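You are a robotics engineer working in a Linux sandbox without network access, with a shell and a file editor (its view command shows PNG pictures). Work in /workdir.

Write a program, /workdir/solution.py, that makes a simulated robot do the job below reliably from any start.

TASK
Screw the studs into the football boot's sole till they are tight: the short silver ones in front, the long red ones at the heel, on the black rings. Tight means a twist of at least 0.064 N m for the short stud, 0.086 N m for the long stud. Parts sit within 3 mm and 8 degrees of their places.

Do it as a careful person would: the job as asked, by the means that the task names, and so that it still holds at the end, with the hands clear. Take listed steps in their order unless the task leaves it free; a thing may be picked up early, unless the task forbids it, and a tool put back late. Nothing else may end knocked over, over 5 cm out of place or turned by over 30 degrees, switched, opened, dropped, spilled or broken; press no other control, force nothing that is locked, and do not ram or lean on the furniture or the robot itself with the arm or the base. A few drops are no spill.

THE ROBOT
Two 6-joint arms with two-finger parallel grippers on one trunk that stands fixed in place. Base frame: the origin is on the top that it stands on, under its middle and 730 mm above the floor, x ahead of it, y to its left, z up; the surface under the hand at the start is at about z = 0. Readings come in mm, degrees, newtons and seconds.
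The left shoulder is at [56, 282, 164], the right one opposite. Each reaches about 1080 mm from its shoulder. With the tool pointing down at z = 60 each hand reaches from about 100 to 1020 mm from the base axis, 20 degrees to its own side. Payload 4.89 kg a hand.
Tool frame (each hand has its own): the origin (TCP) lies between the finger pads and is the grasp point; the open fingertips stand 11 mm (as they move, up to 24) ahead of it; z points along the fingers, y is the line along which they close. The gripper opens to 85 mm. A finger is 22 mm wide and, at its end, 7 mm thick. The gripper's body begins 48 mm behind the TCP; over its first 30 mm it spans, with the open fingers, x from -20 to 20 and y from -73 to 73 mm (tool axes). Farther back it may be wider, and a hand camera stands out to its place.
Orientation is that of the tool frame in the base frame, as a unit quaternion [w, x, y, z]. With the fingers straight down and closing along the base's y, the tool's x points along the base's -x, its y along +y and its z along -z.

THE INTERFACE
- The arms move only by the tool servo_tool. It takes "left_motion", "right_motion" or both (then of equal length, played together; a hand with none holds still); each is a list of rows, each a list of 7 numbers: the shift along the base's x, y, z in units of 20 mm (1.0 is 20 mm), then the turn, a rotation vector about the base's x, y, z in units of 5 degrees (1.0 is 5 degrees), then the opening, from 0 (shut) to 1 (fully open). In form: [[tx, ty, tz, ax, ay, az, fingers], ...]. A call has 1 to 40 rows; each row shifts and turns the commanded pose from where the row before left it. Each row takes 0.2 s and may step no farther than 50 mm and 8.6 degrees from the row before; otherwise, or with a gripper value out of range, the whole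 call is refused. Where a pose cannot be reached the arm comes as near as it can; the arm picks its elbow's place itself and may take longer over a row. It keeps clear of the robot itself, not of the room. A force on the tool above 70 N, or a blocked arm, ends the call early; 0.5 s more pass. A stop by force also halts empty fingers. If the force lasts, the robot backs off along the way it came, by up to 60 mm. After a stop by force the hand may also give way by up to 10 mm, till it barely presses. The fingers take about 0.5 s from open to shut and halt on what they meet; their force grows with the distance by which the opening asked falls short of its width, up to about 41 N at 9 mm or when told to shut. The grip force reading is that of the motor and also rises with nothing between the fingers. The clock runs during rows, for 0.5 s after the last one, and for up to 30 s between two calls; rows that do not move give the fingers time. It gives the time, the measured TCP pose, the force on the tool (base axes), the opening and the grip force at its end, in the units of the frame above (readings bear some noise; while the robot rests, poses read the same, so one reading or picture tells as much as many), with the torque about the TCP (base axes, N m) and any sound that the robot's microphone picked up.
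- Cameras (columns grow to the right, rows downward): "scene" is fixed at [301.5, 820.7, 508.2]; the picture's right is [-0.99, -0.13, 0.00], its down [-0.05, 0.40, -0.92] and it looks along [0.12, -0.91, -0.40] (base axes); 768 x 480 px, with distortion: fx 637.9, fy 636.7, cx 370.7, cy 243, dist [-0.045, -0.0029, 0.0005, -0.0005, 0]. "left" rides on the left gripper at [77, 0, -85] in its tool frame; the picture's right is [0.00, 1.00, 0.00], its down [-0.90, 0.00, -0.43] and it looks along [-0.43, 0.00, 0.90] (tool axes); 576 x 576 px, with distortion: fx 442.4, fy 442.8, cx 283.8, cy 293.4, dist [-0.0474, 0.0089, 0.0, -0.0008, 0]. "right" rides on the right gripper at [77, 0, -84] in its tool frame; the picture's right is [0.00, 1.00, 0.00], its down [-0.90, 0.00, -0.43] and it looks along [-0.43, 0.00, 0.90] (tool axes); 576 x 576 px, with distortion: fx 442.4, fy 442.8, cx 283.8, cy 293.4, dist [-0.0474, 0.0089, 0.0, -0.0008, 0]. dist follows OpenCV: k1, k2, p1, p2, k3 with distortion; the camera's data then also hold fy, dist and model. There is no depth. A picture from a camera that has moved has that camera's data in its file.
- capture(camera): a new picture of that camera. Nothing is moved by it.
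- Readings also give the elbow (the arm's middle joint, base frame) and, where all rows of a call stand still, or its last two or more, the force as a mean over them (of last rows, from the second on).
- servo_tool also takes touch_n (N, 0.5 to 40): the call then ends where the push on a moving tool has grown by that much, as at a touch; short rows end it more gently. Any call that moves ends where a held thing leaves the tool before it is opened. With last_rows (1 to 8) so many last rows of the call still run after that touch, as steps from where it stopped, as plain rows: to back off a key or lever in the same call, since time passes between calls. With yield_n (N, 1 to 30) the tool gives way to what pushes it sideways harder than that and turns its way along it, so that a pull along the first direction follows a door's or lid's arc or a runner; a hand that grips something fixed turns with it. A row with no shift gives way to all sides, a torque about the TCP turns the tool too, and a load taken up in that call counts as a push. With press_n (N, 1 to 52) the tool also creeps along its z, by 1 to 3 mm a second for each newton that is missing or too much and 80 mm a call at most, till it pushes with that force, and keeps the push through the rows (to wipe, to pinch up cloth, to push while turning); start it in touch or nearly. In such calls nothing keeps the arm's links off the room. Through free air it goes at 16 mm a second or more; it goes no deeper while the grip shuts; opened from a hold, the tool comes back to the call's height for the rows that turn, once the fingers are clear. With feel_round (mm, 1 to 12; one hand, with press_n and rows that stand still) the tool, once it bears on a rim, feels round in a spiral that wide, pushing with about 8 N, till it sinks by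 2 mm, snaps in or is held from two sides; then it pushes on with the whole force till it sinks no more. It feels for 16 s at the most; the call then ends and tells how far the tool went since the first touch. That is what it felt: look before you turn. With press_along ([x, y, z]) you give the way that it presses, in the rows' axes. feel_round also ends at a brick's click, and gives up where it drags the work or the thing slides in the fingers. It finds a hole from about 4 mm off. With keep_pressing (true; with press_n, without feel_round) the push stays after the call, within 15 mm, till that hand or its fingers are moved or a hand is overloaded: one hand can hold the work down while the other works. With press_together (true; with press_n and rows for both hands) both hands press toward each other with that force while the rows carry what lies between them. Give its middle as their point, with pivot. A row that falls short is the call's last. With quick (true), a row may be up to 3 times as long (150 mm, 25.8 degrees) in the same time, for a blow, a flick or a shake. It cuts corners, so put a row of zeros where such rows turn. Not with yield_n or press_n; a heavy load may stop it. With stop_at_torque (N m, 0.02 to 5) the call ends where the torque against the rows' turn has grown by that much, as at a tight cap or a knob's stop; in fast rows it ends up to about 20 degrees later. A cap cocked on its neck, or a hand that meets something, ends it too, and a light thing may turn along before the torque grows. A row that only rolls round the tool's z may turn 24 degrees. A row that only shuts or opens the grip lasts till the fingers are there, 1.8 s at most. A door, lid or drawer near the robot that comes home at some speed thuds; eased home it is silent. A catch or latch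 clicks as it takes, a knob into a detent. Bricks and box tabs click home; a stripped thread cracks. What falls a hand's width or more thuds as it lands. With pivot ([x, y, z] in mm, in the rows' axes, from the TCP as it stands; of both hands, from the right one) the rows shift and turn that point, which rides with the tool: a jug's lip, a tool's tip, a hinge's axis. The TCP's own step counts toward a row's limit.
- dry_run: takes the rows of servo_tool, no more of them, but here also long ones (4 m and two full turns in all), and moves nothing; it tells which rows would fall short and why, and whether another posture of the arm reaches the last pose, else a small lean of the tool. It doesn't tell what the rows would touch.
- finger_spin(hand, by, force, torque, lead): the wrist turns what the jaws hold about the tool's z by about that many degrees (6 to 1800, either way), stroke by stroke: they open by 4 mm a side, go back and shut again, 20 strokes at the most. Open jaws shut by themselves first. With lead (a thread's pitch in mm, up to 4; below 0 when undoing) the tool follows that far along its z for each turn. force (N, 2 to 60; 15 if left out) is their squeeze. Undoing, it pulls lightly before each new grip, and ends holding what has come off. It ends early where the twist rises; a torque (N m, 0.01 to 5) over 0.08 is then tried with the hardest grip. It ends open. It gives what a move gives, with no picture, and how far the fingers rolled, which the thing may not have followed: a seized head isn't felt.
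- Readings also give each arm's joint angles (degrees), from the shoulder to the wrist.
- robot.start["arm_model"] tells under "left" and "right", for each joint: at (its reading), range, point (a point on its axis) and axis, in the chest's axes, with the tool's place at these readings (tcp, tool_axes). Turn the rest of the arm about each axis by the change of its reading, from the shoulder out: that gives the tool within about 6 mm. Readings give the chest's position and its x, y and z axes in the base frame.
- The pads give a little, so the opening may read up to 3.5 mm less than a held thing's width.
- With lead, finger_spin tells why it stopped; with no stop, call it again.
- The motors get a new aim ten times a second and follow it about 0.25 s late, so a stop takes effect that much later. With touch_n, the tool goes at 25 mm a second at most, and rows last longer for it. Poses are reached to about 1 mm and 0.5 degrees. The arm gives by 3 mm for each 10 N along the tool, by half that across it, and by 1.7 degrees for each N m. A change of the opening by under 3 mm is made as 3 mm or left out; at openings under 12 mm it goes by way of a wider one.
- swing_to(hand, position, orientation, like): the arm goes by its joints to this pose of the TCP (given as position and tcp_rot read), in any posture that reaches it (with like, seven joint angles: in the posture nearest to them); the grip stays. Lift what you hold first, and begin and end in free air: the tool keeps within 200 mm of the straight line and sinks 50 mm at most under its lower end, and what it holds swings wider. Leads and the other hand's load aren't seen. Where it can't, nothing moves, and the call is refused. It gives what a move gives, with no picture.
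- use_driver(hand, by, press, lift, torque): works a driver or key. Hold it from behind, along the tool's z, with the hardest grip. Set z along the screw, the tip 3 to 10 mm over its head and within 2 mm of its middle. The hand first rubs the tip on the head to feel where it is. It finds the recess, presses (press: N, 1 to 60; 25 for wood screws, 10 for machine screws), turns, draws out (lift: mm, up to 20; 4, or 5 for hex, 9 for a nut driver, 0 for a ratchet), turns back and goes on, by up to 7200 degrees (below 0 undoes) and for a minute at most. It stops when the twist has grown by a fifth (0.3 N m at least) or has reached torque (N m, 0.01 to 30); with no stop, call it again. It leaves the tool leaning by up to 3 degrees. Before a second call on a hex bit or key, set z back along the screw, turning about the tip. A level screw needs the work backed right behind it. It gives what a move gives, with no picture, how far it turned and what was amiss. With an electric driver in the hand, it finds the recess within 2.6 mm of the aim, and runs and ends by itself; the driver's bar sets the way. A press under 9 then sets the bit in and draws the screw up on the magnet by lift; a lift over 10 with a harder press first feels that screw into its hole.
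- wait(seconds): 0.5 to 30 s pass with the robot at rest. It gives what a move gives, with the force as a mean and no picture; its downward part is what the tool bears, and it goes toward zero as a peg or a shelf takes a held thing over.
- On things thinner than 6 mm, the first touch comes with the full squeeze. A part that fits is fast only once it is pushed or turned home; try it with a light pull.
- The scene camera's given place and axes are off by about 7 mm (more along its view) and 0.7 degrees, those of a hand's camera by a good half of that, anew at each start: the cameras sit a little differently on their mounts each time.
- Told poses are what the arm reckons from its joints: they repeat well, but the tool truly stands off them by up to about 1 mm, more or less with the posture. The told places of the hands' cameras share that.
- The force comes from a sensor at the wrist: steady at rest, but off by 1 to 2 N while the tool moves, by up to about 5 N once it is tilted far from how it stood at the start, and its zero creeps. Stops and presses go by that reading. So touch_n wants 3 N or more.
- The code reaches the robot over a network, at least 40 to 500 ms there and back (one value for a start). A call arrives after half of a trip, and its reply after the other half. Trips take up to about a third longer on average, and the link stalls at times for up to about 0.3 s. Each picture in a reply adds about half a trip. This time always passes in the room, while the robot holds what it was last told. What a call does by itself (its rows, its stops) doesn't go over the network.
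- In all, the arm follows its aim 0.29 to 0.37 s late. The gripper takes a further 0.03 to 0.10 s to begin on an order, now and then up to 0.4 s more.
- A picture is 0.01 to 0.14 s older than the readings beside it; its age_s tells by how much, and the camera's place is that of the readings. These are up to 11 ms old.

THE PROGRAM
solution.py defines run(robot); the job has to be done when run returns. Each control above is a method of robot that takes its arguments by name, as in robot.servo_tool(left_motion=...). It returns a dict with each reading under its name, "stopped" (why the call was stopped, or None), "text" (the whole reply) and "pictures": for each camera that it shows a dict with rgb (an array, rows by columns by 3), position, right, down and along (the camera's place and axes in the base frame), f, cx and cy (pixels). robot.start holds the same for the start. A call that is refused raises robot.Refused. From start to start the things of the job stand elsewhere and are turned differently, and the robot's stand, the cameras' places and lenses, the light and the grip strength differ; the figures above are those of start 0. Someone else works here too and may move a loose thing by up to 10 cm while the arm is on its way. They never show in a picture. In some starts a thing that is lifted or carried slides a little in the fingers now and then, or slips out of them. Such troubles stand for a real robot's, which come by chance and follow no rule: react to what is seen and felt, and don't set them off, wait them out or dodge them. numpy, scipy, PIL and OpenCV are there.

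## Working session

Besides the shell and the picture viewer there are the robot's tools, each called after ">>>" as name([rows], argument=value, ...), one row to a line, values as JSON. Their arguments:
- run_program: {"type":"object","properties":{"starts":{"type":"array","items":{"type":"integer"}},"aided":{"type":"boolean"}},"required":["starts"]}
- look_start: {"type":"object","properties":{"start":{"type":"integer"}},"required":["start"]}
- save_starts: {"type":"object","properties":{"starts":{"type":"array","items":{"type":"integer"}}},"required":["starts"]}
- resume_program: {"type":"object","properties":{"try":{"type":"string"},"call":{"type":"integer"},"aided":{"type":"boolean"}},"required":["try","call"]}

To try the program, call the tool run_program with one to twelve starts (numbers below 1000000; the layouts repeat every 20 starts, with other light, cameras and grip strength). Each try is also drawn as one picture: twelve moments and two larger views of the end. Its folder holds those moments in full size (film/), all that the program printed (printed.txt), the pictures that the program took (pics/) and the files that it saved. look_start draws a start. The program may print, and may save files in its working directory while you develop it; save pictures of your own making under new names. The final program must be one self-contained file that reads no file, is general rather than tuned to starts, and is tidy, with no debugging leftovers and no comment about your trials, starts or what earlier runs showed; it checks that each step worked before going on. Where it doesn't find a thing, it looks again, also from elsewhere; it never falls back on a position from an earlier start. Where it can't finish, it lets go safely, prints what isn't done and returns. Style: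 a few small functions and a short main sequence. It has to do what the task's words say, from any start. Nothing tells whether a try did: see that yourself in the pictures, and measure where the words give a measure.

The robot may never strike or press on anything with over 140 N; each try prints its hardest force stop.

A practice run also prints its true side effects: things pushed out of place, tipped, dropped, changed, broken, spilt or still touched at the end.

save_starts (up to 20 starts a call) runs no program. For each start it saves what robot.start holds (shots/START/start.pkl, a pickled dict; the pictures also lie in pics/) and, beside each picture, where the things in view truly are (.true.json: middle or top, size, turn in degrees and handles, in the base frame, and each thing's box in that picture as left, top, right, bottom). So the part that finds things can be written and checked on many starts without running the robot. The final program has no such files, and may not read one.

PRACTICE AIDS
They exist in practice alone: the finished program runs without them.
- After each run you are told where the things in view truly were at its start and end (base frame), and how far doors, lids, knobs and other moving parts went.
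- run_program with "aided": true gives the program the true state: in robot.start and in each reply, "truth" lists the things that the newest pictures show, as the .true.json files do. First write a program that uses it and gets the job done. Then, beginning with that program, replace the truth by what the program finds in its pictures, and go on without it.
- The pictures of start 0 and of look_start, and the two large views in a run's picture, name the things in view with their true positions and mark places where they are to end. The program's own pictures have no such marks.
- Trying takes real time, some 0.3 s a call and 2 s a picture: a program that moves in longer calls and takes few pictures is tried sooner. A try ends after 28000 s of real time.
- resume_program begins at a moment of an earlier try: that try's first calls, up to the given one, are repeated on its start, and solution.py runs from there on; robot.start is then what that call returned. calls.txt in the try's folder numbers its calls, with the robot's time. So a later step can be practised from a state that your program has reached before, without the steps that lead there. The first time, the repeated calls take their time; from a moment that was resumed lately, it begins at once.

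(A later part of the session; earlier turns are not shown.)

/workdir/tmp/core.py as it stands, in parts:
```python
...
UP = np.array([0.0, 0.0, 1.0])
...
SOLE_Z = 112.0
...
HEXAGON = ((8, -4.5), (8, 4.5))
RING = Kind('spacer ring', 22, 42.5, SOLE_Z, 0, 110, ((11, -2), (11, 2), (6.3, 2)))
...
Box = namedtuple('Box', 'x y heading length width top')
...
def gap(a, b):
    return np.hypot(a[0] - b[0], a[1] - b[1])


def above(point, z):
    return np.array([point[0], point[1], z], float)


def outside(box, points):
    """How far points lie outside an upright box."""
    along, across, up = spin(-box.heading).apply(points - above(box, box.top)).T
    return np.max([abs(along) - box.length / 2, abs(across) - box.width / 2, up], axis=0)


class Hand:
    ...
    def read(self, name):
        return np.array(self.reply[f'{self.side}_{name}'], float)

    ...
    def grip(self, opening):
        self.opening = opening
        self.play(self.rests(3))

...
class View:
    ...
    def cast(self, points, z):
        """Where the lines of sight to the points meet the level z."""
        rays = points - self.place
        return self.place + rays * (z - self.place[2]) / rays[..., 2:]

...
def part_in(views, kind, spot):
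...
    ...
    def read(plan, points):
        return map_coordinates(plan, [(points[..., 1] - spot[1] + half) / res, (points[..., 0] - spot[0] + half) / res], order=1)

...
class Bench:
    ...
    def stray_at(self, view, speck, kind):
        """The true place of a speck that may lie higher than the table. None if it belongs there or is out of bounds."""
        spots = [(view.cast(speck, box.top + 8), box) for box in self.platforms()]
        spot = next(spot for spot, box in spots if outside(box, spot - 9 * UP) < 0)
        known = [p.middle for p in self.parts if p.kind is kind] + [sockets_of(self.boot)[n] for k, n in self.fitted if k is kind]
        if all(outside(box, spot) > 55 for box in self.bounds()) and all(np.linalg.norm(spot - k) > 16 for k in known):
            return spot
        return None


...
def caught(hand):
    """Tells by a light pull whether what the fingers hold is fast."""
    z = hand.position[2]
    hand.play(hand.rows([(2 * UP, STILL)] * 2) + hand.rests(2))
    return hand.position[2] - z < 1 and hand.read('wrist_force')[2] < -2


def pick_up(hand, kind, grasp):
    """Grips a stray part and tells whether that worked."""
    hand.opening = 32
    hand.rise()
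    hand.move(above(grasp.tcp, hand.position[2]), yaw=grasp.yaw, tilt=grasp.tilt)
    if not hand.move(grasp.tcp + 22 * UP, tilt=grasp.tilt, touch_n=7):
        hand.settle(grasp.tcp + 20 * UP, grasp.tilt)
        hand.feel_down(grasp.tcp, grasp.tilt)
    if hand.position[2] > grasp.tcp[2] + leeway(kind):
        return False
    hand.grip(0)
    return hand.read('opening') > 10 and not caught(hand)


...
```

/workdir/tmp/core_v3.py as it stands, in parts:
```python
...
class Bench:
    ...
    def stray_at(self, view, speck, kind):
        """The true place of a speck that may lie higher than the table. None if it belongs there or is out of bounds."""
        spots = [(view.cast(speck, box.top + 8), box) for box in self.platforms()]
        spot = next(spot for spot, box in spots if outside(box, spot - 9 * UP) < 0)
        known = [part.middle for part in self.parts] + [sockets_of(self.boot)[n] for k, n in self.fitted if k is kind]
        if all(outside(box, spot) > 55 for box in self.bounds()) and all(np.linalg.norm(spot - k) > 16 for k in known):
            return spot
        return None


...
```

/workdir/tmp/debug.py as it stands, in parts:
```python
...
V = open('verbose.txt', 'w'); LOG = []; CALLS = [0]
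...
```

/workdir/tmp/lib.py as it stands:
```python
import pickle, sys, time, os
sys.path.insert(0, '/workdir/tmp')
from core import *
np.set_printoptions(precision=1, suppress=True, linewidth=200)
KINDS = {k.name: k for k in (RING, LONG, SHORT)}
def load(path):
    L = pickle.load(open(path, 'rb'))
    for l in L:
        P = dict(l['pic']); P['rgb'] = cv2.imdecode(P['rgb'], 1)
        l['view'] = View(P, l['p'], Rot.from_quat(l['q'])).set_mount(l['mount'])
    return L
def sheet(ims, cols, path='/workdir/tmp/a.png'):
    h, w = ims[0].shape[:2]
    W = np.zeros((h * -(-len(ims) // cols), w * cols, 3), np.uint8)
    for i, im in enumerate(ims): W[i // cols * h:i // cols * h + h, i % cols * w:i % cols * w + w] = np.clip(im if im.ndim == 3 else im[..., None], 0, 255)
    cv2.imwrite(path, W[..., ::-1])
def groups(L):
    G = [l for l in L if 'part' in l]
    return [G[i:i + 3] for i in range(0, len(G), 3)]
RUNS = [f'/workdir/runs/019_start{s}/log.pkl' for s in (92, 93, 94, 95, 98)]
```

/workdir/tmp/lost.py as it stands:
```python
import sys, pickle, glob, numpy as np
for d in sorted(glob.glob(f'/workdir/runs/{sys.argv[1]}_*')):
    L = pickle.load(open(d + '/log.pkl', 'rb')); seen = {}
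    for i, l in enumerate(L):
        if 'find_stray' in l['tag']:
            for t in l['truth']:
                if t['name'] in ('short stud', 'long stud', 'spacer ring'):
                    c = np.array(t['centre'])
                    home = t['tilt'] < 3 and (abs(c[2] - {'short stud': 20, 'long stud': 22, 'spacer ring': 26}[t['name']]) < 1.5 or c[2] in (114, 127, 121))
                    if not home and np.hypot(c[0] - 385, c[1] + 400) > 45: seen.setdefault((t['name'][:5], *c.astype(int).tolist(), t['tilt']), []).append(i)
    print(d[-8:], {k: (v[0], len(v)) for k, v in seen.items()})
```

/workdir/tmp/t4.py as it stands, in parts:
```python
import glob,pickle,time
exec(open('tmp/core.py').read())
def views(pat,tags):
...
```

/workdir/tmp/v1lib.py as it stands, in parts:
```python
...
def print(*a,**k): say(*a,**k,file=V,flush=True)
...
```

```bash
cd /workdir; cat > tmp/story.py <<'E'
import re, sys
for r in sys.argv[1:]:
    print('==', r); truth = ''; n = 0; line = ''
    for l in open(f'/workdir/runs/{r}/verbose.txt'):
        l = re.sub(r'np.float\d+\((.*?)\)', r'\1', l)
        m = re.match(r'\s+#(\d+)', l)
        if m: n = m.group(1)
        if 'LOOK' in l: truth = re.sub(r"stud |spacer |\.0|'", '', l[l.find('['):].strip()) if '[' in l else ''
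        if l.startswith('part_in'):
            v = [round(float(x)) for x in re.findall(r'-?\d+\.\d*(?:e-\d+)?', l)]
            part = f"#{n} {re.search(chr(39) + '(....)', l).group(1)} {v[:3]} l{re.search(r'lean=(.*?)[)]', l).group(1)} s{v[-1]} T{truth[:48]}"
        if l.startswith('plan_grasp'):
            g = [round(float(x)) for x in re.search(r'yaw=(\S+), tilt=(\S+), righted=([-\d.e]+)', l).groups()]; print(part, g, end=' ')
        if l.startswith('pick_up ->'): print(l.split()[-1])
        if l.startswith('TROUBLE take_'): print(l.strip()[13:70])
E
python tmp/story.py 026_start124 026_start120 | head -52
```

```text
== 026_start124
#51 spac [379, -33, 23] l0 s111 T[short [378, -35, 20] tilt 0] [83, 0, 0] True
#100 spac [329, -120, 24] l0 s116 T[long [330, -123, 22] tilt 0] [89, 0, 0] True
stray: the spacer ring is not to be seen
#185 spac [331, -33, 24] l0 s111 T[short [330, -35, 20] tilt 0] [13, 0, 0] True
stray: the spacer ring is not to be seen
#307 long [396, -343, 8] l110 s128 T[long [397, -343, 8] tilt 105] [73, 0, 0] True
#332 long [425, -418, 8] l90 s127 T[long [426, -418, 8] tilt 90] [-157, -18, 72] True
#356 long [413, -404, 8] l90 s128 T[long [412, -405, 8] tilt 90] [53, -18, 72] True
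#382 long [424, -411, 8] l90 s128 T[long [422, -411, 8] tilt 90] [27, -18, 72] True
#407 long [437, -399, 11] l0 s159 T[long [437, -399, 12] tilt 0] [8, 0, 0] True
#471 shor [229, -87, 8] l90 s117 T[short [228, -87, 8] tilt 90] [149, -18, 72] True
#496 shor [460, -374, 8] l90 s112 T[short [460, -374, 8] tilt 90] [-54, -18, 72] True
#527 shor [386, -386, 8] l90 s132 T[short [386, -386, 8] tilt 90] [-100, 0, 0] True
stray: the short stud is not to be seen
stray: the short stud is not to be seen
== 026_start120
#51 spac [369, -34, 22] l0 s112 T[short [369, -36, 20] tilt 0] [90, 0, 0] True
#79 spac [369, -78, 23] l0 s113 T[short [369, -80, 20] tilt 0] [0, 0, 0] True
#107 spac [321, -78, 28] l0 s111 T[short [321, -78, 20] tilt 0] [0, 0, 0] False
#126 spac [321, -32, 21] l0 s112 T[short [321, -34, 20] tilt 0] [47, 0, 0] True
#156 spac [320, -77, 28] l0 s112 T[short [321, -77, 20] tilt 0] [90, 0, 0] stray: stopped in row 4 (right hand): the held thing left
#174 spac [322, -77, 28] l0 s110 T[short [323, -77, 20] tilt 0] [90, 0, 0] False
#191 spac [322, -76, 27] l0 s112 T[short [322, -76, 20] tilt 0] [57, 0, 0] True
stray: stopped in row 2 (right hand): the held thing left
#251 long [312, -87, 25] l110 s125 T[long [313, -89, 24] tilt 105] [18, 0, 0] True
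#275 long [458, -409, 22] l180 s101 T[short [449, -409, 9] tilt 59, short [469, -410, [-47, -18, 72] True
#302 long [439, -388, 8] l90 s128 T[short [455, -407, 8] tilt 43, long [439, -390,  [58, -18, 72] False
#320 long [439, -388, 7] l90 s129 T[short [455, -407, 8] tilt 43, long [439, -390,  [-32, 0, 0] True
#344 long [462, -407, 27] l90 s101 T[short [456, -407, 8] tilt 43, short [473, -410, [0, -18, 72] True
#369 long [432, -395, 9] l110 s129 T[long [432, -398, 8] tilt 105] [-12, 0, 0] True
stray: the long stud could not be taken up again
#395 long [468, -405, 9] l90 s115 T[short [453, -406, 9] tilt 46, short [484, -414, [74, -18, 72] False
#413 long [470, -403, 9] l110 s117 T[short [453, -406, 8] tilt 43, short [485, -415, [-14, 0, 0] True
#437 long [461, -407, 9] l90 s115 T[short [450, -393, 8] tilt 43, long [461, -407,  [-38, 0, 0] True
#461 long [464, -407, 8] l90 s129 T[short [448, -394, 8] tilt 43, long [463, -408,  [29, -18, 72] False
#479 long [464, -407, 8] l90 s128 T[short [448, -394, 8] tilt 43, long [463, -408,  [-61, 0, 0] True
#503 long [458, -400, 8] l90 s127 T[short [438, -385, 9] tilt 114, long [457, -402, [-51, 0, 0] True
stray: the long stud could not be taken up again
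from_block: no short stud could be taken
#568 shor [571, -420, 10] l180 s138 T[short [572, -421, 10] tilt 180] [-7, -18, 72] True
#593 shor [485, -416, 8] l90 s100 T[short [485, -417, 8] tilt 90] [-99, 0, 0] False
#612 shor [485, -416, 9] l90 s100 T[short [485, -417, 8] tilt 90] [-9, 0, 0] False
#629 shor [484, -429, 8] l90 s99 T[short [484, -430, 8] tilt 90] [81, 0, 0] True
stray: the short stud is not to be seen
stray: the short stud is not to be seen
from_block: no short stud could be taken
stray: the short stud is not to be seen
```

```bash
cd /workdir; python - <<'E'
s=open('tmp/core.py').read()
def rep(a,b):
    global s
    assert s.count(a)==1,(a,s.count(a))
    s=s.replace(a,b)
rep("SOLE_Z, 0, 110, ((11","SOLE_Z, 0, 124, ((11")
rep("known = [p.middle for p in self.parts if p.kind is kind] + ","known = [part.middle for part in self.parts] + ")
rep("np.linalg.norm(spot - k) > 16 for k in known","np.linalg.norm(spot - k) > 14 for k in known")
rep("""    return hand.read('opening') > 10 and not caught(hand)
""","""    if hand.read('opening') > kind.width - 1.5 and not caught(hand):
        return True
    hand.grip(32)
    return False
""")
open('tmp/core.py','w').write(s)
E
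python tmp/lost.py 026 | grep -v start120 | sed -E "s/: \([0-9]+, [0-9]+\)//g; s/'//g" | cut -c1-330; python tmp/story.py 026_start106 026_start148 026_start150 026_start151 026_start153 026_start125 | cut -c1-110
```

```text
start106 {(space, 267, -153, 18, 0), (space, 262, -146, 18, 0), (space, 261, -143, 18, 0), (space, 261, -148, 18, 0), (space, 269, -152, 18, 0), (space, 246, 116, 2, 0), (space, 248, 119, 2, 1), (space, 248, 123, 2, 0), (space, 248, 124, 2, 0), (long , 181, -20, 8, 90), (long , 438, -398, 12, 0), (short, 318, 95, 8, 90)}
start124 {(space, 392, 196, 14, 0), (short, 452, -404, 10, 0), (short, 450, -398, 8, 43), (long , 397, -343, 8, 105), (short, 461, -410, 8, 43), (short, 449, -396, 8, 43), (space, 396, 200, 14, 0), (long , 384, 215, 24, 180), (short, 460, -410, 8, 43), (short, 447, -389, 8, 90), (short, 449, -387, 8, 90), (short, 452, -384, 8, 9
start125 {(space, 299, -77, 18, 0), (space, 446, -401, 2, 0), (long , 324, -26, 8, 90), (long , 439, -399, 12, 0), (short, 226, 55, 120, 90), (short, 439, -399, 10, 0)}
start148 {(space, 282, -216, 25, 38), (long , 209, 224, 8, 105), (long , 451, -402, 8, 90), (long , 438, -399, 12, 0), (short, 475, 61, 8, 90)}
start150 {(space, 382, 159, 14, 0), (long , 353, 110, 8, 105), (long , 440, -399, 12, 1), (space, 381, 158, 14, 0), (short, 244, 125, 10, 180)}
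start151 {(space, 242, -18, 18, 0), (space, 451, -404, 2, 0), (long , 260, 130, 8, 105), (long , 451, -403, 8, 105), (long , 437, -399, 12, 0), (short, 321, 64, 8, 43), (short, 446, -402, 10, 1)}
start153 {(space, 334, -96, 18, 180), (space, 361, 127, 114, 180), (short, 388, 169, 120, 43), (short, 458, -405, 8, 43), (short, 445, -401, 10, 0)}
== 026_start106
#51 spac [267, -154, 17] l0 s142 T[ring [267, -153, 18] tilt 0, short [271, -130,  [-105, 20, 20] False
#70 spac [261, -147, 18] l0 s138 T[ring [262, -146, 18] tilt 0, short [276, -129,  [102, 40, 40] False
#89 spac [261, -144, 18] l0 s135 T[ring [261, -143, 18] tilt 0, short [274, -125,  [75, 20, 20] False
#110 spac [261, -148, 17] l0 s137 T[ring [261, -148, 18] tilt 0] [90, 20, 20] False
#130 spac [270, -152, 18] l0 s140 T[ring [269, -152, 18] tilt 0, long [269, -172, 2 [-90, 0, 0] True
#152 spac [246, 115, 3] l0 s146 T[ring [246, 116, 2] tilt 0] [75, -18, -18] False
#171 spac [248, 119, 5] l0 s136 T[ring [248, 119, 2] tilt 1] [-101, 40, 40] False
#190 spac [249, 121, 1] l0 s121 T[ring [248, 123, 2] tilt 0] [75, -18, -18] False
#204 spac [248, 122, 2] l0 s120 T[ring [248, 123, 2] tilt 0] [75, -18, -18] False
#218 spac [248, 122, 3] l0 s120 T[ring [248, 123, 2] tilt 0] [75, -18, -18] False
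stray: the spacer ring lies out of reach
#287 long [180, -19, 8] l90 s118 T[long [181, -20, 8] tilt 90] [154, -18, 72] True
#311 long [437, -398, 11] l0 s159 T[long [438, -398, 12] tilt 0] [8, 0, 0] True
stray: the short stud is not to be seen
stray: the short stud is not to be seen
== 026_start148
stray: the spacer ring is not to be seen
stray: the spacer ring is not to be seen
#135 long [207, 224, 9] l110 s124 T[long [209, 224, 8] tilt 105] [101, 20, 20] True
#160 long [451, -401, 8] l90 s130 T[long [451, -402, 8] tilt 90] [69, -18, 72] True
#184 long [438, -399, 11] l0 s160 T[long [438, -399, 12] tilt 0] [12, 0, 0] True
stray: the short stud is not to be seen
stray: the short stud is not to be seen
== 026_start150
stray: the spacer ring is not to be seen
stray: the spacer ring is not to be seen
#142 long [352, 112, 9] l110 s116 T[long [353, 110, 8] tilt 105] [129, -18, 52] True
#166 long [430, -396, 9] l110 s129 T[long [428, -395, 8] tilt 105] [-21, 0, 70] True
#190 long [426, -393, 9] l110 s129 T[long [424, -393, 8] tilt 105] [-21, 0, 70] True
#214 long [428, -396, 8] l90 s137 T[long [427, -396, 8] tilt 90] [-22, -18, 72] True
#238 long [440, -399, 11] l0 s161 T[long [440, -399, 12] tilt 1] [8, 0, 0] True
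stray: the short stud is not to be seen
stray: the short stud is not to be seen
== 026_start151
#55 spac [242, -18, 18] l0 s170 T[ring [242, -18, 18] tilt 0] [90, 0, 0] True
#80 spac [450, -403, 3] l0 s175 T[ring [451, -404, 2] tilt 0] [0, 0, 0] True
#121 long [260, 128, 9] l110 s118 T[long [260, 130, 8] tilt 105] [-7, 20, 20] True
#145 long [450, -405, 9] l110 s129 T[long [451, -403, 8] tilt 105] [-110, 0, 70] True
#171 long [429, -398, 8] l90 s134 T[long [427, -397, 8] tilt 90] [-22, -18, 72] True
#195 long [437, -399, 11] l0 s156 T[long [437, -399, 12] tilt 0] [10, 0, 0] True
#259 shor [320, 64, 8] l40 s118 T[short [321, 64, 8] tilt 43] [-21, 0, 40] True
#285 shor [446, -402, 11] l0 s128 T[short [446, -402, 10] tilt 1] [10, 0, 0] True
== 026_start153
#47 spac [334, -97, 18] l0 s141 T[ring [334, -96, 18] tilt 180, short [321, -80,  [91, 0, 0] True
#71 spac [460, -406, 2] l0 s171 T [-16, 0, 0] True
#115 long [383, 56, 13] l180 s112 T [51, -18, 72] True
#139 long [436, -404, 8] l90 s136 T [-28, -18, 72] True
#164 long [438, -399, 11] l0 s160 T [10, 0, 0] True
#204 shor [388, 169, 120] l40 s139 T[short [388, 169, 120] tilt 43] [129, 0, 0] True
#228 shor [458, -405, 8] l40 s138 T[short [458, -405, 8] tilt 43] [69, 0, 40] True
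#252 shor [445, -401, 11] l0 s127 T[short [445, -401, 10] tilt 0] [10, 0, 0] True
== 026_start125
#51 spac [299, -78, 18] l0 s136 T[ring [299, -77, 18] tilt 0, short [319, -86, 20 [0, 40, 40] True
#77 spac [446, -401, 3] l0 s171 T[ring [446, -401, 2] tilt 0] [0, 0, 0] True
#120 long [325, -24, 8] l90 s119 T[long [324, -26, 8] tilt 90] [60, -18, 72] True
#144 long [439, -399, 11] l0 s158 T[long [439, -399, 12] tilt 0] [6, 0, 0] True
#185 shor [226, 55, 120] l90 s127 T[short [226, 55, 120] tilt 90] [-73, -18, 72] True
#209 shor [438, -399, 11] l0 s116 T[short [439, -399, 10] tilt 0] [11, 0, 0] True
```

```bash
cd /workdir; cat > tmp/hidden.py <<'E'
import sys, glob, re; sys.path.insert(0,'/workdir/tmp')
from lib import *
ims=[]
for f in sorted(glob.glob('/workdir/runs/02[346]_*/log.pkl')):
    L=pickle.load(open(f,'rb')); done=[]
    boot=np.array(re.search(r'calibrate -> \[(.*?)\]',open(f[:-7]+'verbose.txt').read()).group(1).split(),float)
    sole=Box(*boot,274,104,SOLE_Z); LL=None
    for i in range(1,len(L)-2):
        if all(l['tag'].startswith('find_stray') for l in L[i:i+3]) and np.linalg.norm(L[i]['p']-L[i+2]['p'])<4 and (not L[i-1]['tag'].startswith('find_stray') or np.linalg.norm(L[i]['p']-L[i-1]['p'])>4):
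            for t in sum((l['truth'] for l in L[i:i+3]),[]):
                c=np.array(t['centre'],float)
                if t['name'] in KINDS and gap(c,L[i]['p'])<12 and c[2]<30 and outside(sole,above(c,0))<45 and all(gap(c,d)>8 for d in done):
                    done.append(c); LL=LL or load(f); V=[l['view'] for l in LL[i:i+3]]; k=KINDS[t['name']]
                    clear=[outside(sole,v.cast(c,SOLE_Z)-100*UP) for v in V]
                    if min(clear)>8: continue
                    a=part_in(V,k,c); V2=[V[j] for j in np.argsort(clear)[1:]]; b=part_in(V2,k,c)
                    print(f[14:26],t['name'][:5],t['tilt'],np.round(clear),'3:',round(a[1]),a[0].lean,(a[0].middle-c).round(0),'2:',round(b[1]),b[0].lean,(b[0].middle-c).round(0),flush=True)
E
timeout 570 python tmp/hidden.py
```

```text
023_start106 long  105 [58. 33. -7.] 3: 118 110 [-2.  0.  1.] 2: 121 110 [-2. -0.  1.]
023_start122 space 0 [ 61.  24. -10.] 3: 171 0 [-0. -0.  1.] 2: 173 0 [-0. -0.  0.]
023_start123 space 180 [55.  7.  1.] 3: 173 0 [0. 0. 1.] 2: 171 0 [ 0. -0.  1.]
023_start125 long  43 [49.  8. -9.] 3: 137 40 [-1. -2. -1.] 2: 134 40 [-1. -2.  0.]
023_start125 short 90 [ 19. -19. -35.] 3: 46 90 [  7. -12.  10.] 2: 54 90 [-0.  1. -1.]
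024_start121 space 0 [63. 53.  6.] 3: 172 0 [0. 0. 1.] 2: 170 0 [ 1. -0. -1.]
024_start121 short 90 [57. 47.  2.] 3: 114 90 [0. 0. 1.] 2: 123 90 [0. 0. 0.]
024_start124 long  90 [45.  1. -7.] 3: 121 90 [-0. -2. -0.] 2: 119 90 [ 0. -2. -1.]
024_start125 long  90 [65. 24.  7.] 3: 117 90 [1. 2. 0.] 2: 120 90 [ 1.  2. -0.]
026_start106 space 0 [ 54.  29. -12.] 3: 147 0 [ 0. -1.  1.] 2: 163 0 [ 0. -1. -0.]
026_start106 space 0 [ 47.  22. -19.] 3: 123 0 [ 0. -1. -1.] 2: 161 0 [ 0. -1. -1.]
026_start106 short 90 [ 54.  30. -10.] 3: 93 90 [0. 0. 0.] 2: 117 90 [0. 0. 0.]
026_start124 space 0 [ 15. -23. -29.] 3: 82 0 [-1. -1. -1.] 2: 50 0 [ 0. -4. 14.]
026_start150 space 0 [ 30.  -5. -32.] 3: 102 0 [-0. -1. -0.] 2: 162 0 [-0. -1. -0.]
026_start150 short 180 [ 48.  12. -15.] 3: 85 180 [-0. -0.  0.] 2: 137 180 [-0. -0.  0.]
026_start151 long  105 [53.  6. 14.] 3: 118 110 [ 0. -2.  2.] 2: 117 110 [ 0. -1.  3.]
```

```bash
cd /workdir; wc -l tmp/core.py; cat tmp/core.py | sed -n 1,420p
```

```text
806 tmp/core.py
"""Lays the spacer rings on a football boot's heel sockets and screws in its studs till they are tight.

The right hand works and sees by its own camera; the left arm is folded out of its way.
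Lengths are in mm, angles in degrees, places in the base frame.
"""
from collections import namedtuple
from contextlib import suppress
from itertools import product

import cv2
import numpy as np
from scipy.ndimage import map_coordinates
from scipy.optimize import differential_evolution, least_squares
from scipy.spatial.transform import Rotation as Rot

UP = np.array([0.0, 0.0, 1.0])
STILL = np.zeros(3)
TIPS = 24.5  # the nearly shut fingertips stand this far ahead of the TCP
TRAVEL_Z = 190.0  # a TCP this high carries a stud clear of the studded sole
WORK_YAW = 75.0  # turns the gripper's narrow side to the boot and its camera away from it
FOOT = np.array([60.0, -420.0, 0.0])  # where the working arm stands
SOLE_Z = 112.0
BLOCK_Z = 16.0
BLOCK_SIZE = np.array([170.0, 100.0])
BRASS = np.float32([1, 0, -0.65])  # a mix of red and blue that sets brass, dull or glinting, off from a grey bore
# The sockets' mouths in the boot's frame (x toward the toe): two at the heel, four in front.
SOCKETS = np.array([[-94, 22.5, 114.6], [-94, -22.5, 114.6], [22, 29, 112], [22, -29, 112], [76, 24, 112], [76, -32, 112]])

# A part's rims are given by radius and height over the middle of its hexagon or ring; likeness is the least score of part_in.
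Kind = namedtuple('Kind', 'name width grip_z seat_z twist likeness rims')
HEXAGON = ((8, -4.5), (8, 4.5))
RING = Kind('spacer ring', 22, 42.5, SOLE_Z, 0, 124, ((11, -2), (11, 2), (6.3, 2)))
LONG = Kind('long stud', 16, 41.8, SOLE_Z + 4, 0.086, 85, ((2.2, -10.5), *HEXAGON, (4.5, 13.5)))
SHORT = Kind('short stud', 16, 41.8, SOLE_Z, 0.064, 95, ((2.2, -10.5), *HEXAGON, (5, 9.5)))
STEPS = [(RING, 0), (RING, 1), (LONG, 0), (LONG, 1), (SHORT, 2), (SHORT, 3), (SHORT, 4), (SHORT, 5)]
# A stud rests upright, on its shank's edge, on a flat, on its cone or upside down; one grip can turn it to the second lean.
LEANS = {0: 0, 40: 0, 90: 0, 110: 40, 180: 90}

Part = namedtuple('Part', 'kind middle heading lean')  # headed where it leans to, or else to a corner
Box = namedtuple('Box', 'x y heading length width top')
Grasp = namedtuple('Grasp', 'tcp yaw tilt righted')  # righted: the tilt at which to set the part down again


class Trouble(Exception):
    """A step did not work."""


def spin(angle):
    return Rot.from_euler('z', angle, degrees=True)


def attitude(yaw, tilt=0):
    """The tool pointing down, leant over its closing line (camera side up) and then turned about the vertical."""
    return Rot.from_euler('ZY', [yaw, tilt + 180], degrees=True)


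def wrap(angle, period=360):
    return (angle + period / 2) % period - period / 2


def bearing(vector):
    return np.degrees(np.arctan2(vector[1], vector[0]))


def gap(a, b):
    return np.hypot(a[0] - b[0], a[1] - b[1])


def above(point, z):
    return np.array([point[0], point[1], z], float)


def outside(box, points):
    """How far points lie outside an upright box."""
    along, across, up = spin(-box.heading).apply(points - above(box, box.top)).T
    return np.max([abs(along) - box.length / 2, abs(across) - box.width / 2, up], axis=0)


class Hand:
    """One arm with its gripper and camera."""

    def __init__(self, robot, side):
        self.robot, self.side, self.reply = robot, side, robot.start
        self.opening = 85
        self.mount = None  # the camera's place and rotation vector in the tool frame

    def read(self, name):
        return np.array(self.reply[f'{self.side}_{name}'], float)

    @property
    def position(self):
        return self.read('position')

    @property
    def rotation(self):
        return Rot.from_quat(np.roll(self.read('tcp_rot'), -1))

    @property
    def wrist(self):
        return self.read('joint angles')[-1]

    @property
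    def yaw(self):
        unwound = self.read('joint angles')[0] - self.wrist
        return unwound + wrap(bearing(self.rotation.apply([0, 1, 0])) - 90 - unwound)

    @property
    def tilt(self):
        along = (spin(-self.yaw) * self.rotation).apply(UP)
        return np.degrees(np.arctan2(-along[0], -along[2]))

    def rows(self, steps, opening=None):
        fingers = (self.opening if opening is None else opening) / 85
        return [[*map(float, np.r_[shift / 20, turn / 5]), fingers] for shift, turn in steps]

    def rests(self, count, opening=None):
        return self.rows([(STILL, STILL)] * count, opening)

    def rolls(self, angle, step, opening=None):
        """Rows that turn the tool about its axis, clockwise from above."""
        count = int(abs(angle) / step) + 1
        return self.rows([(STILL, -UP * angle / count)] * count, opening)

    def play(self, rows, **options):
        """Runs the rows and tells whether one of the options stopped them."""
        for first in range(0, len(rows), 40):
            self.reply = self.robot.servo_tool(**{f'{self.side}_motion': rows[first:first + 40]}, **options)
            if self.reply['stopped']:
                if not options:
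                    raise Trouble(self.reply['stopped'])
                return True
        return False

    def move(self, *stops, yaw=None, tilt=0, step=45, rest=1, **options):
        """Takes the TCP through the stops in straight lines, turning to yaw and tilt on the way."""
        begin = np.array([self.yaw, self.tilt])
        end = np.array([begin[0] if yaw is None else yaw, tilt])
        corners = np.array([self.position, *stops], float)
        lengths = np.linalg.norm(np.diff(corners, axis=0), axis=1) + 1e-6
        counts = np.ceil(np.maximum(lengths / step, lengths / lengths.sum() * np.linalg.norm(end - begin) / 7.5))
        way = np.concatenate([corners[:1]] + [np.linspace(a, b, int(n) + 1)[1:] for a, b, n in zip(corners, corners[1:], counts)])
        turns = [self.rotation] + [attitude(*angles) for angles in np.linspace(begin, end, len(way))[1:]]
        turns = [(b * a.inv()).as_rotvec(degrees=True) for a, b in zip(turns, turns[1:])]
        return self.play(self.rows(zip(np.diff(way, axis=0), turns)) + self.rests(rest), **options)

    def settle(self, goal, tilt=0):
        """Moves to goal and takes up what the arm falls short by."""
        for _ in range(3):
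            self.move(goal, tilt=tilt, step=12)
            if abs(self.position - goal).max() < 0.6:
                return

    def travel(self, goal, yaw):
        """Goes to goal by way of a height that clears the boot."""
        z = max(TRAVEL_Z, goal[2])
        stops = [above(self.position, z)] if self.position[2] < TRAVEL_Z - 30 else []
        self.move(*stops, above(goal, z), goal, yaw=yaw, rest=2)

    def feel_down(self, goal, tilt=0):
        """Sinks gently to goal, or to just short of what it touches twice on the way."""
        touched = np.inf
        while self.move(goal, tilt=tilt, step=2, touch_n=4):
            if touched - self.position[2] < 1:
                self.play(self.rows([(0.5 * UP, STILL)]))
                return
            touched = self.position[2]

    def rise(self):
        self.move(above(self.position, max(TRAVEL_Z, self.position[2])), tilt=self.tilt, step=25)

    def grip(self, opening):
        self.opening = opening
        self.play(self.rests(3))

    def holds(self, kind):
        return abs(self.read('opening') - kind.width) < 1.2

    def look(self):
        picture = self.robot.capture(camera=self.side)['pictures'][self.side]
        if self.mount is None:
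            axes = Rot.from_matrix(np.array([picture[k] for k in ('right', 'down', 'along')]).T)
            back = self.rotation.inv()
            self.mount = np.r_[back.apply(picture['position'] - self.position), (back * axes).as_rotvec()]
        return View(picture, self.position, self.rotation).set_mount(self.mount)

    def look_down(self, spot, z, yaw, ahead=0):
        """A picture with the TCP at height z and the camera over spot, or that far short of it."""
        goal = spot + spin(yaw).apply([77 - ahead, 0, 0])
        self.travel(above(FOOT + (goal - FOOT) * max(1, 270 / gap(goal, FOOT)), z), yaw)
        return self.look()


class View:
    """A picture of a hand's camera, with the geometry that ties its pixels to places."""

    def __init__(self, picture, tcp, tool):
        self.rgb = picture['rgb'].astype(np.float32)
        self.lens = np.array([[picture['f'], 0, picture['cx']], [0, picture['fy'], picture['cy']], [0, 0, 1.0]])
        self.dist = np.array(picture['dist'], float)
        self.tcp, self.tool = tcp, tool
        self.place = self.axes = None

    def set_mount(self, mount):
        self.place = self.tcp + self.tool.apply(mount[:3])
        self.axes = (self.tool * Rot.from_rotvec(mount[3:])).as_matrix()
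        return self

    def pixel(self, points):
        q = (points - self.place) @ self.axes
        x, y = (np.clip(q[..., i] / np.maximum(q[..., 2], 1), -1.2, 1.2) for i in (0, 1))
        k1, k2, p1, p2, k3 = self.dist
        r = x * x + y * y
        g = 1 + r * (k1 + r * (k2 + r * k3))
        bent = np.stack([x * g + 2 * p1 * x * y + p2 * (r + 2 * x * x), y * g + p1 * (r + 2 * y * y) + 2 * p2 * x * y], -1)
        return bent * np.diag(self.lens)[:2] + self.lens[:2, 2]

    def shows(self, points):
        """Whether the points are in the picture's part above the fingers."""
        return np.all(abs(self.pixel(points) - [288, 183]) < [282, 177], axis=-1)

    def cast(self, points, z):
        """Where the lines of sight to the points meet the level z."""
        rays = points - self.place
        return self.place + rays * (z - self.place[2]) / rays[..., 2:]

    def ahead(self, z):
        """Where the middle of the picture's part above the fingers meets the level z."""
        return self.cast(self.place + self.axes @ [0, -0.14, 1], z)

    def plan(self, centre, half, res):
        """The picture laid flat on the level through centre, and the place of each of its cells."""
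        steps = np.arange(-half, half + res / 2, res)
        x, y = np.meshgrid(steps, steps)
        cells = np.stack([x, y, 0 * x], -1) + centre
        uv = self.pixel(cells).astype(np.float32)
        return cv2.remap(self.rgb, uv[..., 0], uv[..., 1], cv2.INTER_LINEAR), cells


# ---- Reading pictures

def channels(rgb):
    return np.moveaxis(cv2.GaussianBlur(rgb, (0, 0), 1), -1, 0)


def lime(rgb):
    r, g, b = channels(rgb)
    return (g > 0.94 * r) & (b < 0.72 * g) & (g > 45)


def blue(rgb):
    r, g, b = channels(rgb)
    tint = (b - r) / (b + r + 6)
    rough = (tint > 0.17) & (b > 1.15 * g)
    return tint > 0.66 * np.percentile(tint[rough], 70) if rough.any() else rough


def morph(mask, operation, size):
    disc = cv2.getStructuringElement(cv2.MORPH_ELLIPSE, (int(size) | 1,) * 2)
    return cv2.morphologyEx(mask.astype(np.uint8), operation, disc) > 0


def regions(mask, least):
    """The mask's connected parts of at least that many cells, the largest first."""
    _, labels, stats, _ = cv2.connectedComponentsWithStats(mask.astype(np.uint8), connectivity=4)
    return [labels == i for i in np.argsort(-stats[1:, 4]) + 1 if stats[i, 4] >= least]


def hull(mask):
    filled = np.zeros(mask.shape, np.uint8)
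    return cv2.fillConvexPoly(filled, cv2.convexHull(cv2.findNonZero(mask.astype(np.uint8))), 1) > 0


def sole_in(view):
    """The middle of the lime sole and, if its toe and heel both show on either side of the strap, its heading."""
    flat, cells = view.plan(view.ahead(SOLE_Z), 300, 1.5)
    solid = morph(morph(lime(flat), cv2.MORPH_CLOSE, 3), cv2.MORPH_OPEN, 5)
    patches = [(cells[hull(m)].mean(0), hull(m).sum() * 1.5 ** 2) for m in regions(solid, 1500)]
    for toe, toe_area in patches:
        for heel, heel_area in patches:
            if 11500 < toe_area < 16000 and 4800 < heel_area < 7500 and 125 < gap(toe, heel) < 146:
                return (toe + heel) / 2, bearing(toe - heel)
    return (patches[0][0], None) if patches else (None, None)


def bore_near(view, guess, reach):
    """The middle of the dark bore in a brass socket within reach of guess, or None."""
    flat, cells = view.plan(guess, reach + 5, 0.2)
    r = np.hypot(*np.mgrid[-20:21, -20:21]).astype(np.float32) * 0.2
    score = cv2.matchTemplate(flat @ BRASS, np.clip(r - 2.2, 0, 0.6), cv2.TM_CCOEFF_NORMED, mask=np.float32(r < 3.9))
    score = np.nan_to_num(score, nan=0, posinf=0, neginf=0)
    if score.max() < 0.72:
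        return None
    centre = cells[20:, 20:][np.unravel_index(score.argmax(), score.shape)].copy()
    spokes = spin(np.arange(0, 360, 7.5)[:, None]).apply([1, 0, 0])
    radii = np.arange(1.4, 3.6, 0.05)
    brass = cv2.GaussianBlur(view.rgb @ BRASS, (0, 0), 0.7)
    for _ in range(2):
        uv = view.pixel(centre + spokes[:, None] * radii[:, None])
        slope = np.gradient(map_coordinates(brass, [uv[..., 1], uv[..., 0]], order=1), axis=1)
        weight = np.clip(slope - 0.5 * slope.max(1, keepdims=True), 1e-9, None)
        edge = weight @ radii / weight.sum(1)
        circle = least_squares(lambda x: spokes[:, :2] @ x[:2] + x[2] - edge, [0, 0, 2.5], loss='soft_l1', f_scale=0.15)
        centre[:2] += circle.x[:2]
    return centre


def rings_in(view, centre, reach):
    """The middles of the dark rings that lie within reach of centre, at its height."""
    flat, cells = view.plan(centre, reach + 14, 0.5)
    r = np.hypot(*np.mgrid[-28:29, -28:29]).astype(np.float32) * 0.5
    colour = flat.max(-1) - flat.min(-1) + 0.3 * flat.max(-1)
    score = cv2.matchTemplate(colour, np.float32((r > 11) | (r < 6)), cv2.TM_CCOEFF_NORMED, mask=np.float32((r < 14) & (r > 3.5)))
    cells = cells[28:-28, 28:-28]
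    score = np.nan_to_num(score, nan=0, posinf=0, neginf=0) * view.shows(cells)
    return [cells[peak][score[peak].argmax()] for peak in regions(score > 0.58, 1)]


def parts_on(flat, cells, block):
    """The rings and studs that stand out from a blue patch of a plan."""
    res = gap(cells[0, 0], cells[0, 1])
    parts = []
    for blob in regions(morph(hull(block) & ~block, cv2.MORPH_OPEN, 3 / res), 150 / res ** 2):
        spots = cells[hull(blob)]
        if len(spots) * res ** 2 < 620:
            r, g, _ = np.median(flat[blob], 0)
            middle = spots.mean(0)
            hollow = blue(flat)[np.linalg.norm(cells - middle, axis=-1) < 2.5].mean() > 0.5
            corner = np.degrees(np.angle(np.sum(((spots - middle) @ [1, 1j, 0]) ** 6))) / 6
            parts.append(Part(LONG if r > 1.7 * g else RING if hollow else SHORT, middle, corner, 0))
    return parts


def part_near(view, kind, spot, reach):
    """The part of that kind that stands in the block within reach of spot, or None."""
    flat, cells = view.plan(spot, reach + 28, 0.25)
    parts = [p for block in regions(blue(flat), 8000)[:1] for p in parts_on(flat, cells, block)]
    return next((p for p in parts if p.kind is kind and gap(p.middle, spot) < reach), None)


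def block_in(view):
    """The middle of the blue stud block and, if all of it shows, its heading and its parts."""
    flat, cells = view.plan(view.ahead(25), 280, 0.7)
    patches = regions(blue(flat), 4000)
    for patch in patches:
        middle, size, angle = cv2.minAreaRect(cells[patch][:, :2].astype(np.float32))
        if np.all(abs(np.sort(size)[::-1] - BLOCK_SIZE) < 12) and patch.sum() * 0.7 ** 2 > 0.7 * BLOCK_SIZE.prod():
            return above(middle, BLOCK_Z), angle + 90 * (size[0] < size[1]), parts_on(flat, cells, patch)
    bluest = max(patches, key=lambda patch: flat[patch][:, 2].mean() / flat[patch][:, 1].mean(), default=None)
    return None if bluest is None else cells[bluest].mean(0), None, []


def oddness(flat, res, kind):
    """How much each cell of a plan differs from all that lies a part's length away (up to 1). Shadows are no studs."""
    flat = cv2.GaussianBlur(flat, (0, 0), 0.7)
    light = flat.sum(-1) + 30
    tint = (flat + 10) / light[..., None]
    odd = np.ones_like(light)
    for shift in spin(np.arange(0, 360, 20)[:, None]).apply([28 / res, 0, 0])[:, :2].astype(int):
        contrast = np.log(light / np.roll(light, shift, (0, 1))) * (-1 if kind is RING else 1)
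        odd = np.minimum(odd, 10 * np.linalg.norm(tint - np.roll(tint, shift, (0, 1)), axis=-1) + 2 * np.maximum(contrast - 0.2, 0))
    return odd


def studs_in(view, kind):
    """Where things of the stud's size and colour seem to lie on the table."""
    flat, cells = view.plan(view.ahead(8), 230, 1)
    r, g, b = channels(flat)
    alike = r > 1.7 * g if kind is LONG else (0.7 * b < r) & (r < 1.5 * b)
    for blob in regions(morph((oddness(flat, 1, kind) > 0.35) & alike & view.shows(cells), cv2.MORPH_OPEN, 3), 90):
        bright = np.median((r + g + b)[blob]) >= np.median((r + g + b)[morph(blob, cv2.MORPH_DILATE, 35)])
        if (bright or kind is LONG) and np.ptp(cells[blob], axis=0).max() < 45:
            yield cells[hull(blob)].mean(0)


def specks_in(view, kind):
    """A point on the line of sight to each thing that may be a part of that kind."""
    if kind is RING:
        return rings_in(view, view.ahead(10), 230) + rings_in(view, view.ahead(SOLE_Z + 4), 170)
    return list(studs_in(view, kind))


def grain(flat):
    """The edges in a plan, as complex numbers at twice their normal's angle; a clear edge has length 1."""
    dy, dx = np.gradient(np.log(cv2.GaussianBlur(flat, (0, 0), 0.8) + 20), axis=(0, 1))
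    return ((dx + 1j * dy) ** 2).sum(-1) / ((dx ** 2 + dy ** 2).sum(-1) + 0.06 ** 2)


def edges_of(kind):
    """Short pieces of a part's edges, each by its two ends."""
    turns, pieces = np.arange(0, 361, 10)[:, None], []
    for radius, height in kind.rims:
        off_flat = wrap(turns - 30, 60) * ((radius, height) in HEXAGON)
        rim = spin(turns).apply([radius, 0, 0]) / np.cos(np.radians(off_flat)) + height * UP
        pieces += zip(rim, rim[1:])
        if (radius, height) == HEXAGON[0]:
            pieces += [(corner + h * UP, corner + (h + 1) * UP) for corner in rim[:-1:6] for h in range(9)]
    return np.array(pieces)


def part_in(views, kind, spot):
    """The part near spot whose place and edges best explain the views, and a score of how well they do."""
    res, half = 0.4, 60
    flats = [view.plan(spot, half, res)[0] for view in views]
    blobs = [cv2.GaussianBlur(oddness(flat, res, kind), (0, 0), 7 / res) for flat in flats]
    grains = [grain(flat) for flat in flats]
    pieces, (radii, heights) = edges_of(kind), np.transpose(kind.rims)

    def read(plan, points):
        return map_coordinates(plan, [(points[..., 1] - spot[1] + half) / res, (points[..., 0] - spot[0] + half) / res], order=1)

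    def misfit(x, lean):
        turn = (spin(x[3][:, None]) * Rot.from_euler('YZ', [lean, 30 * (lean % 180 > 0)], degrees=True)).as_matrix()
        ends = pieces.transpose(1, 0, 2)[:, None] @ turn.transpose(0, 2, 1) + x[:3].T[:, None]
        score = 0
        for view, blob, edges in zip(views, blobs, grains):
            toward = (view.place - spot) @ turn / np.linalg.norm(view.place - spot)
            onward = pieces.mean(1) + np.multiply.outer([2, 5, 9], toward[:, None])
            shown = (np.hypot(onward[..., 0], onward[..., 1]) > np.interp(onward[..., 2], heights, radii, 0, 0)).all(0)
            a, b = view.cast(ends, spot[2])
            way = (b - a) @ [1, 1j, 0]
```

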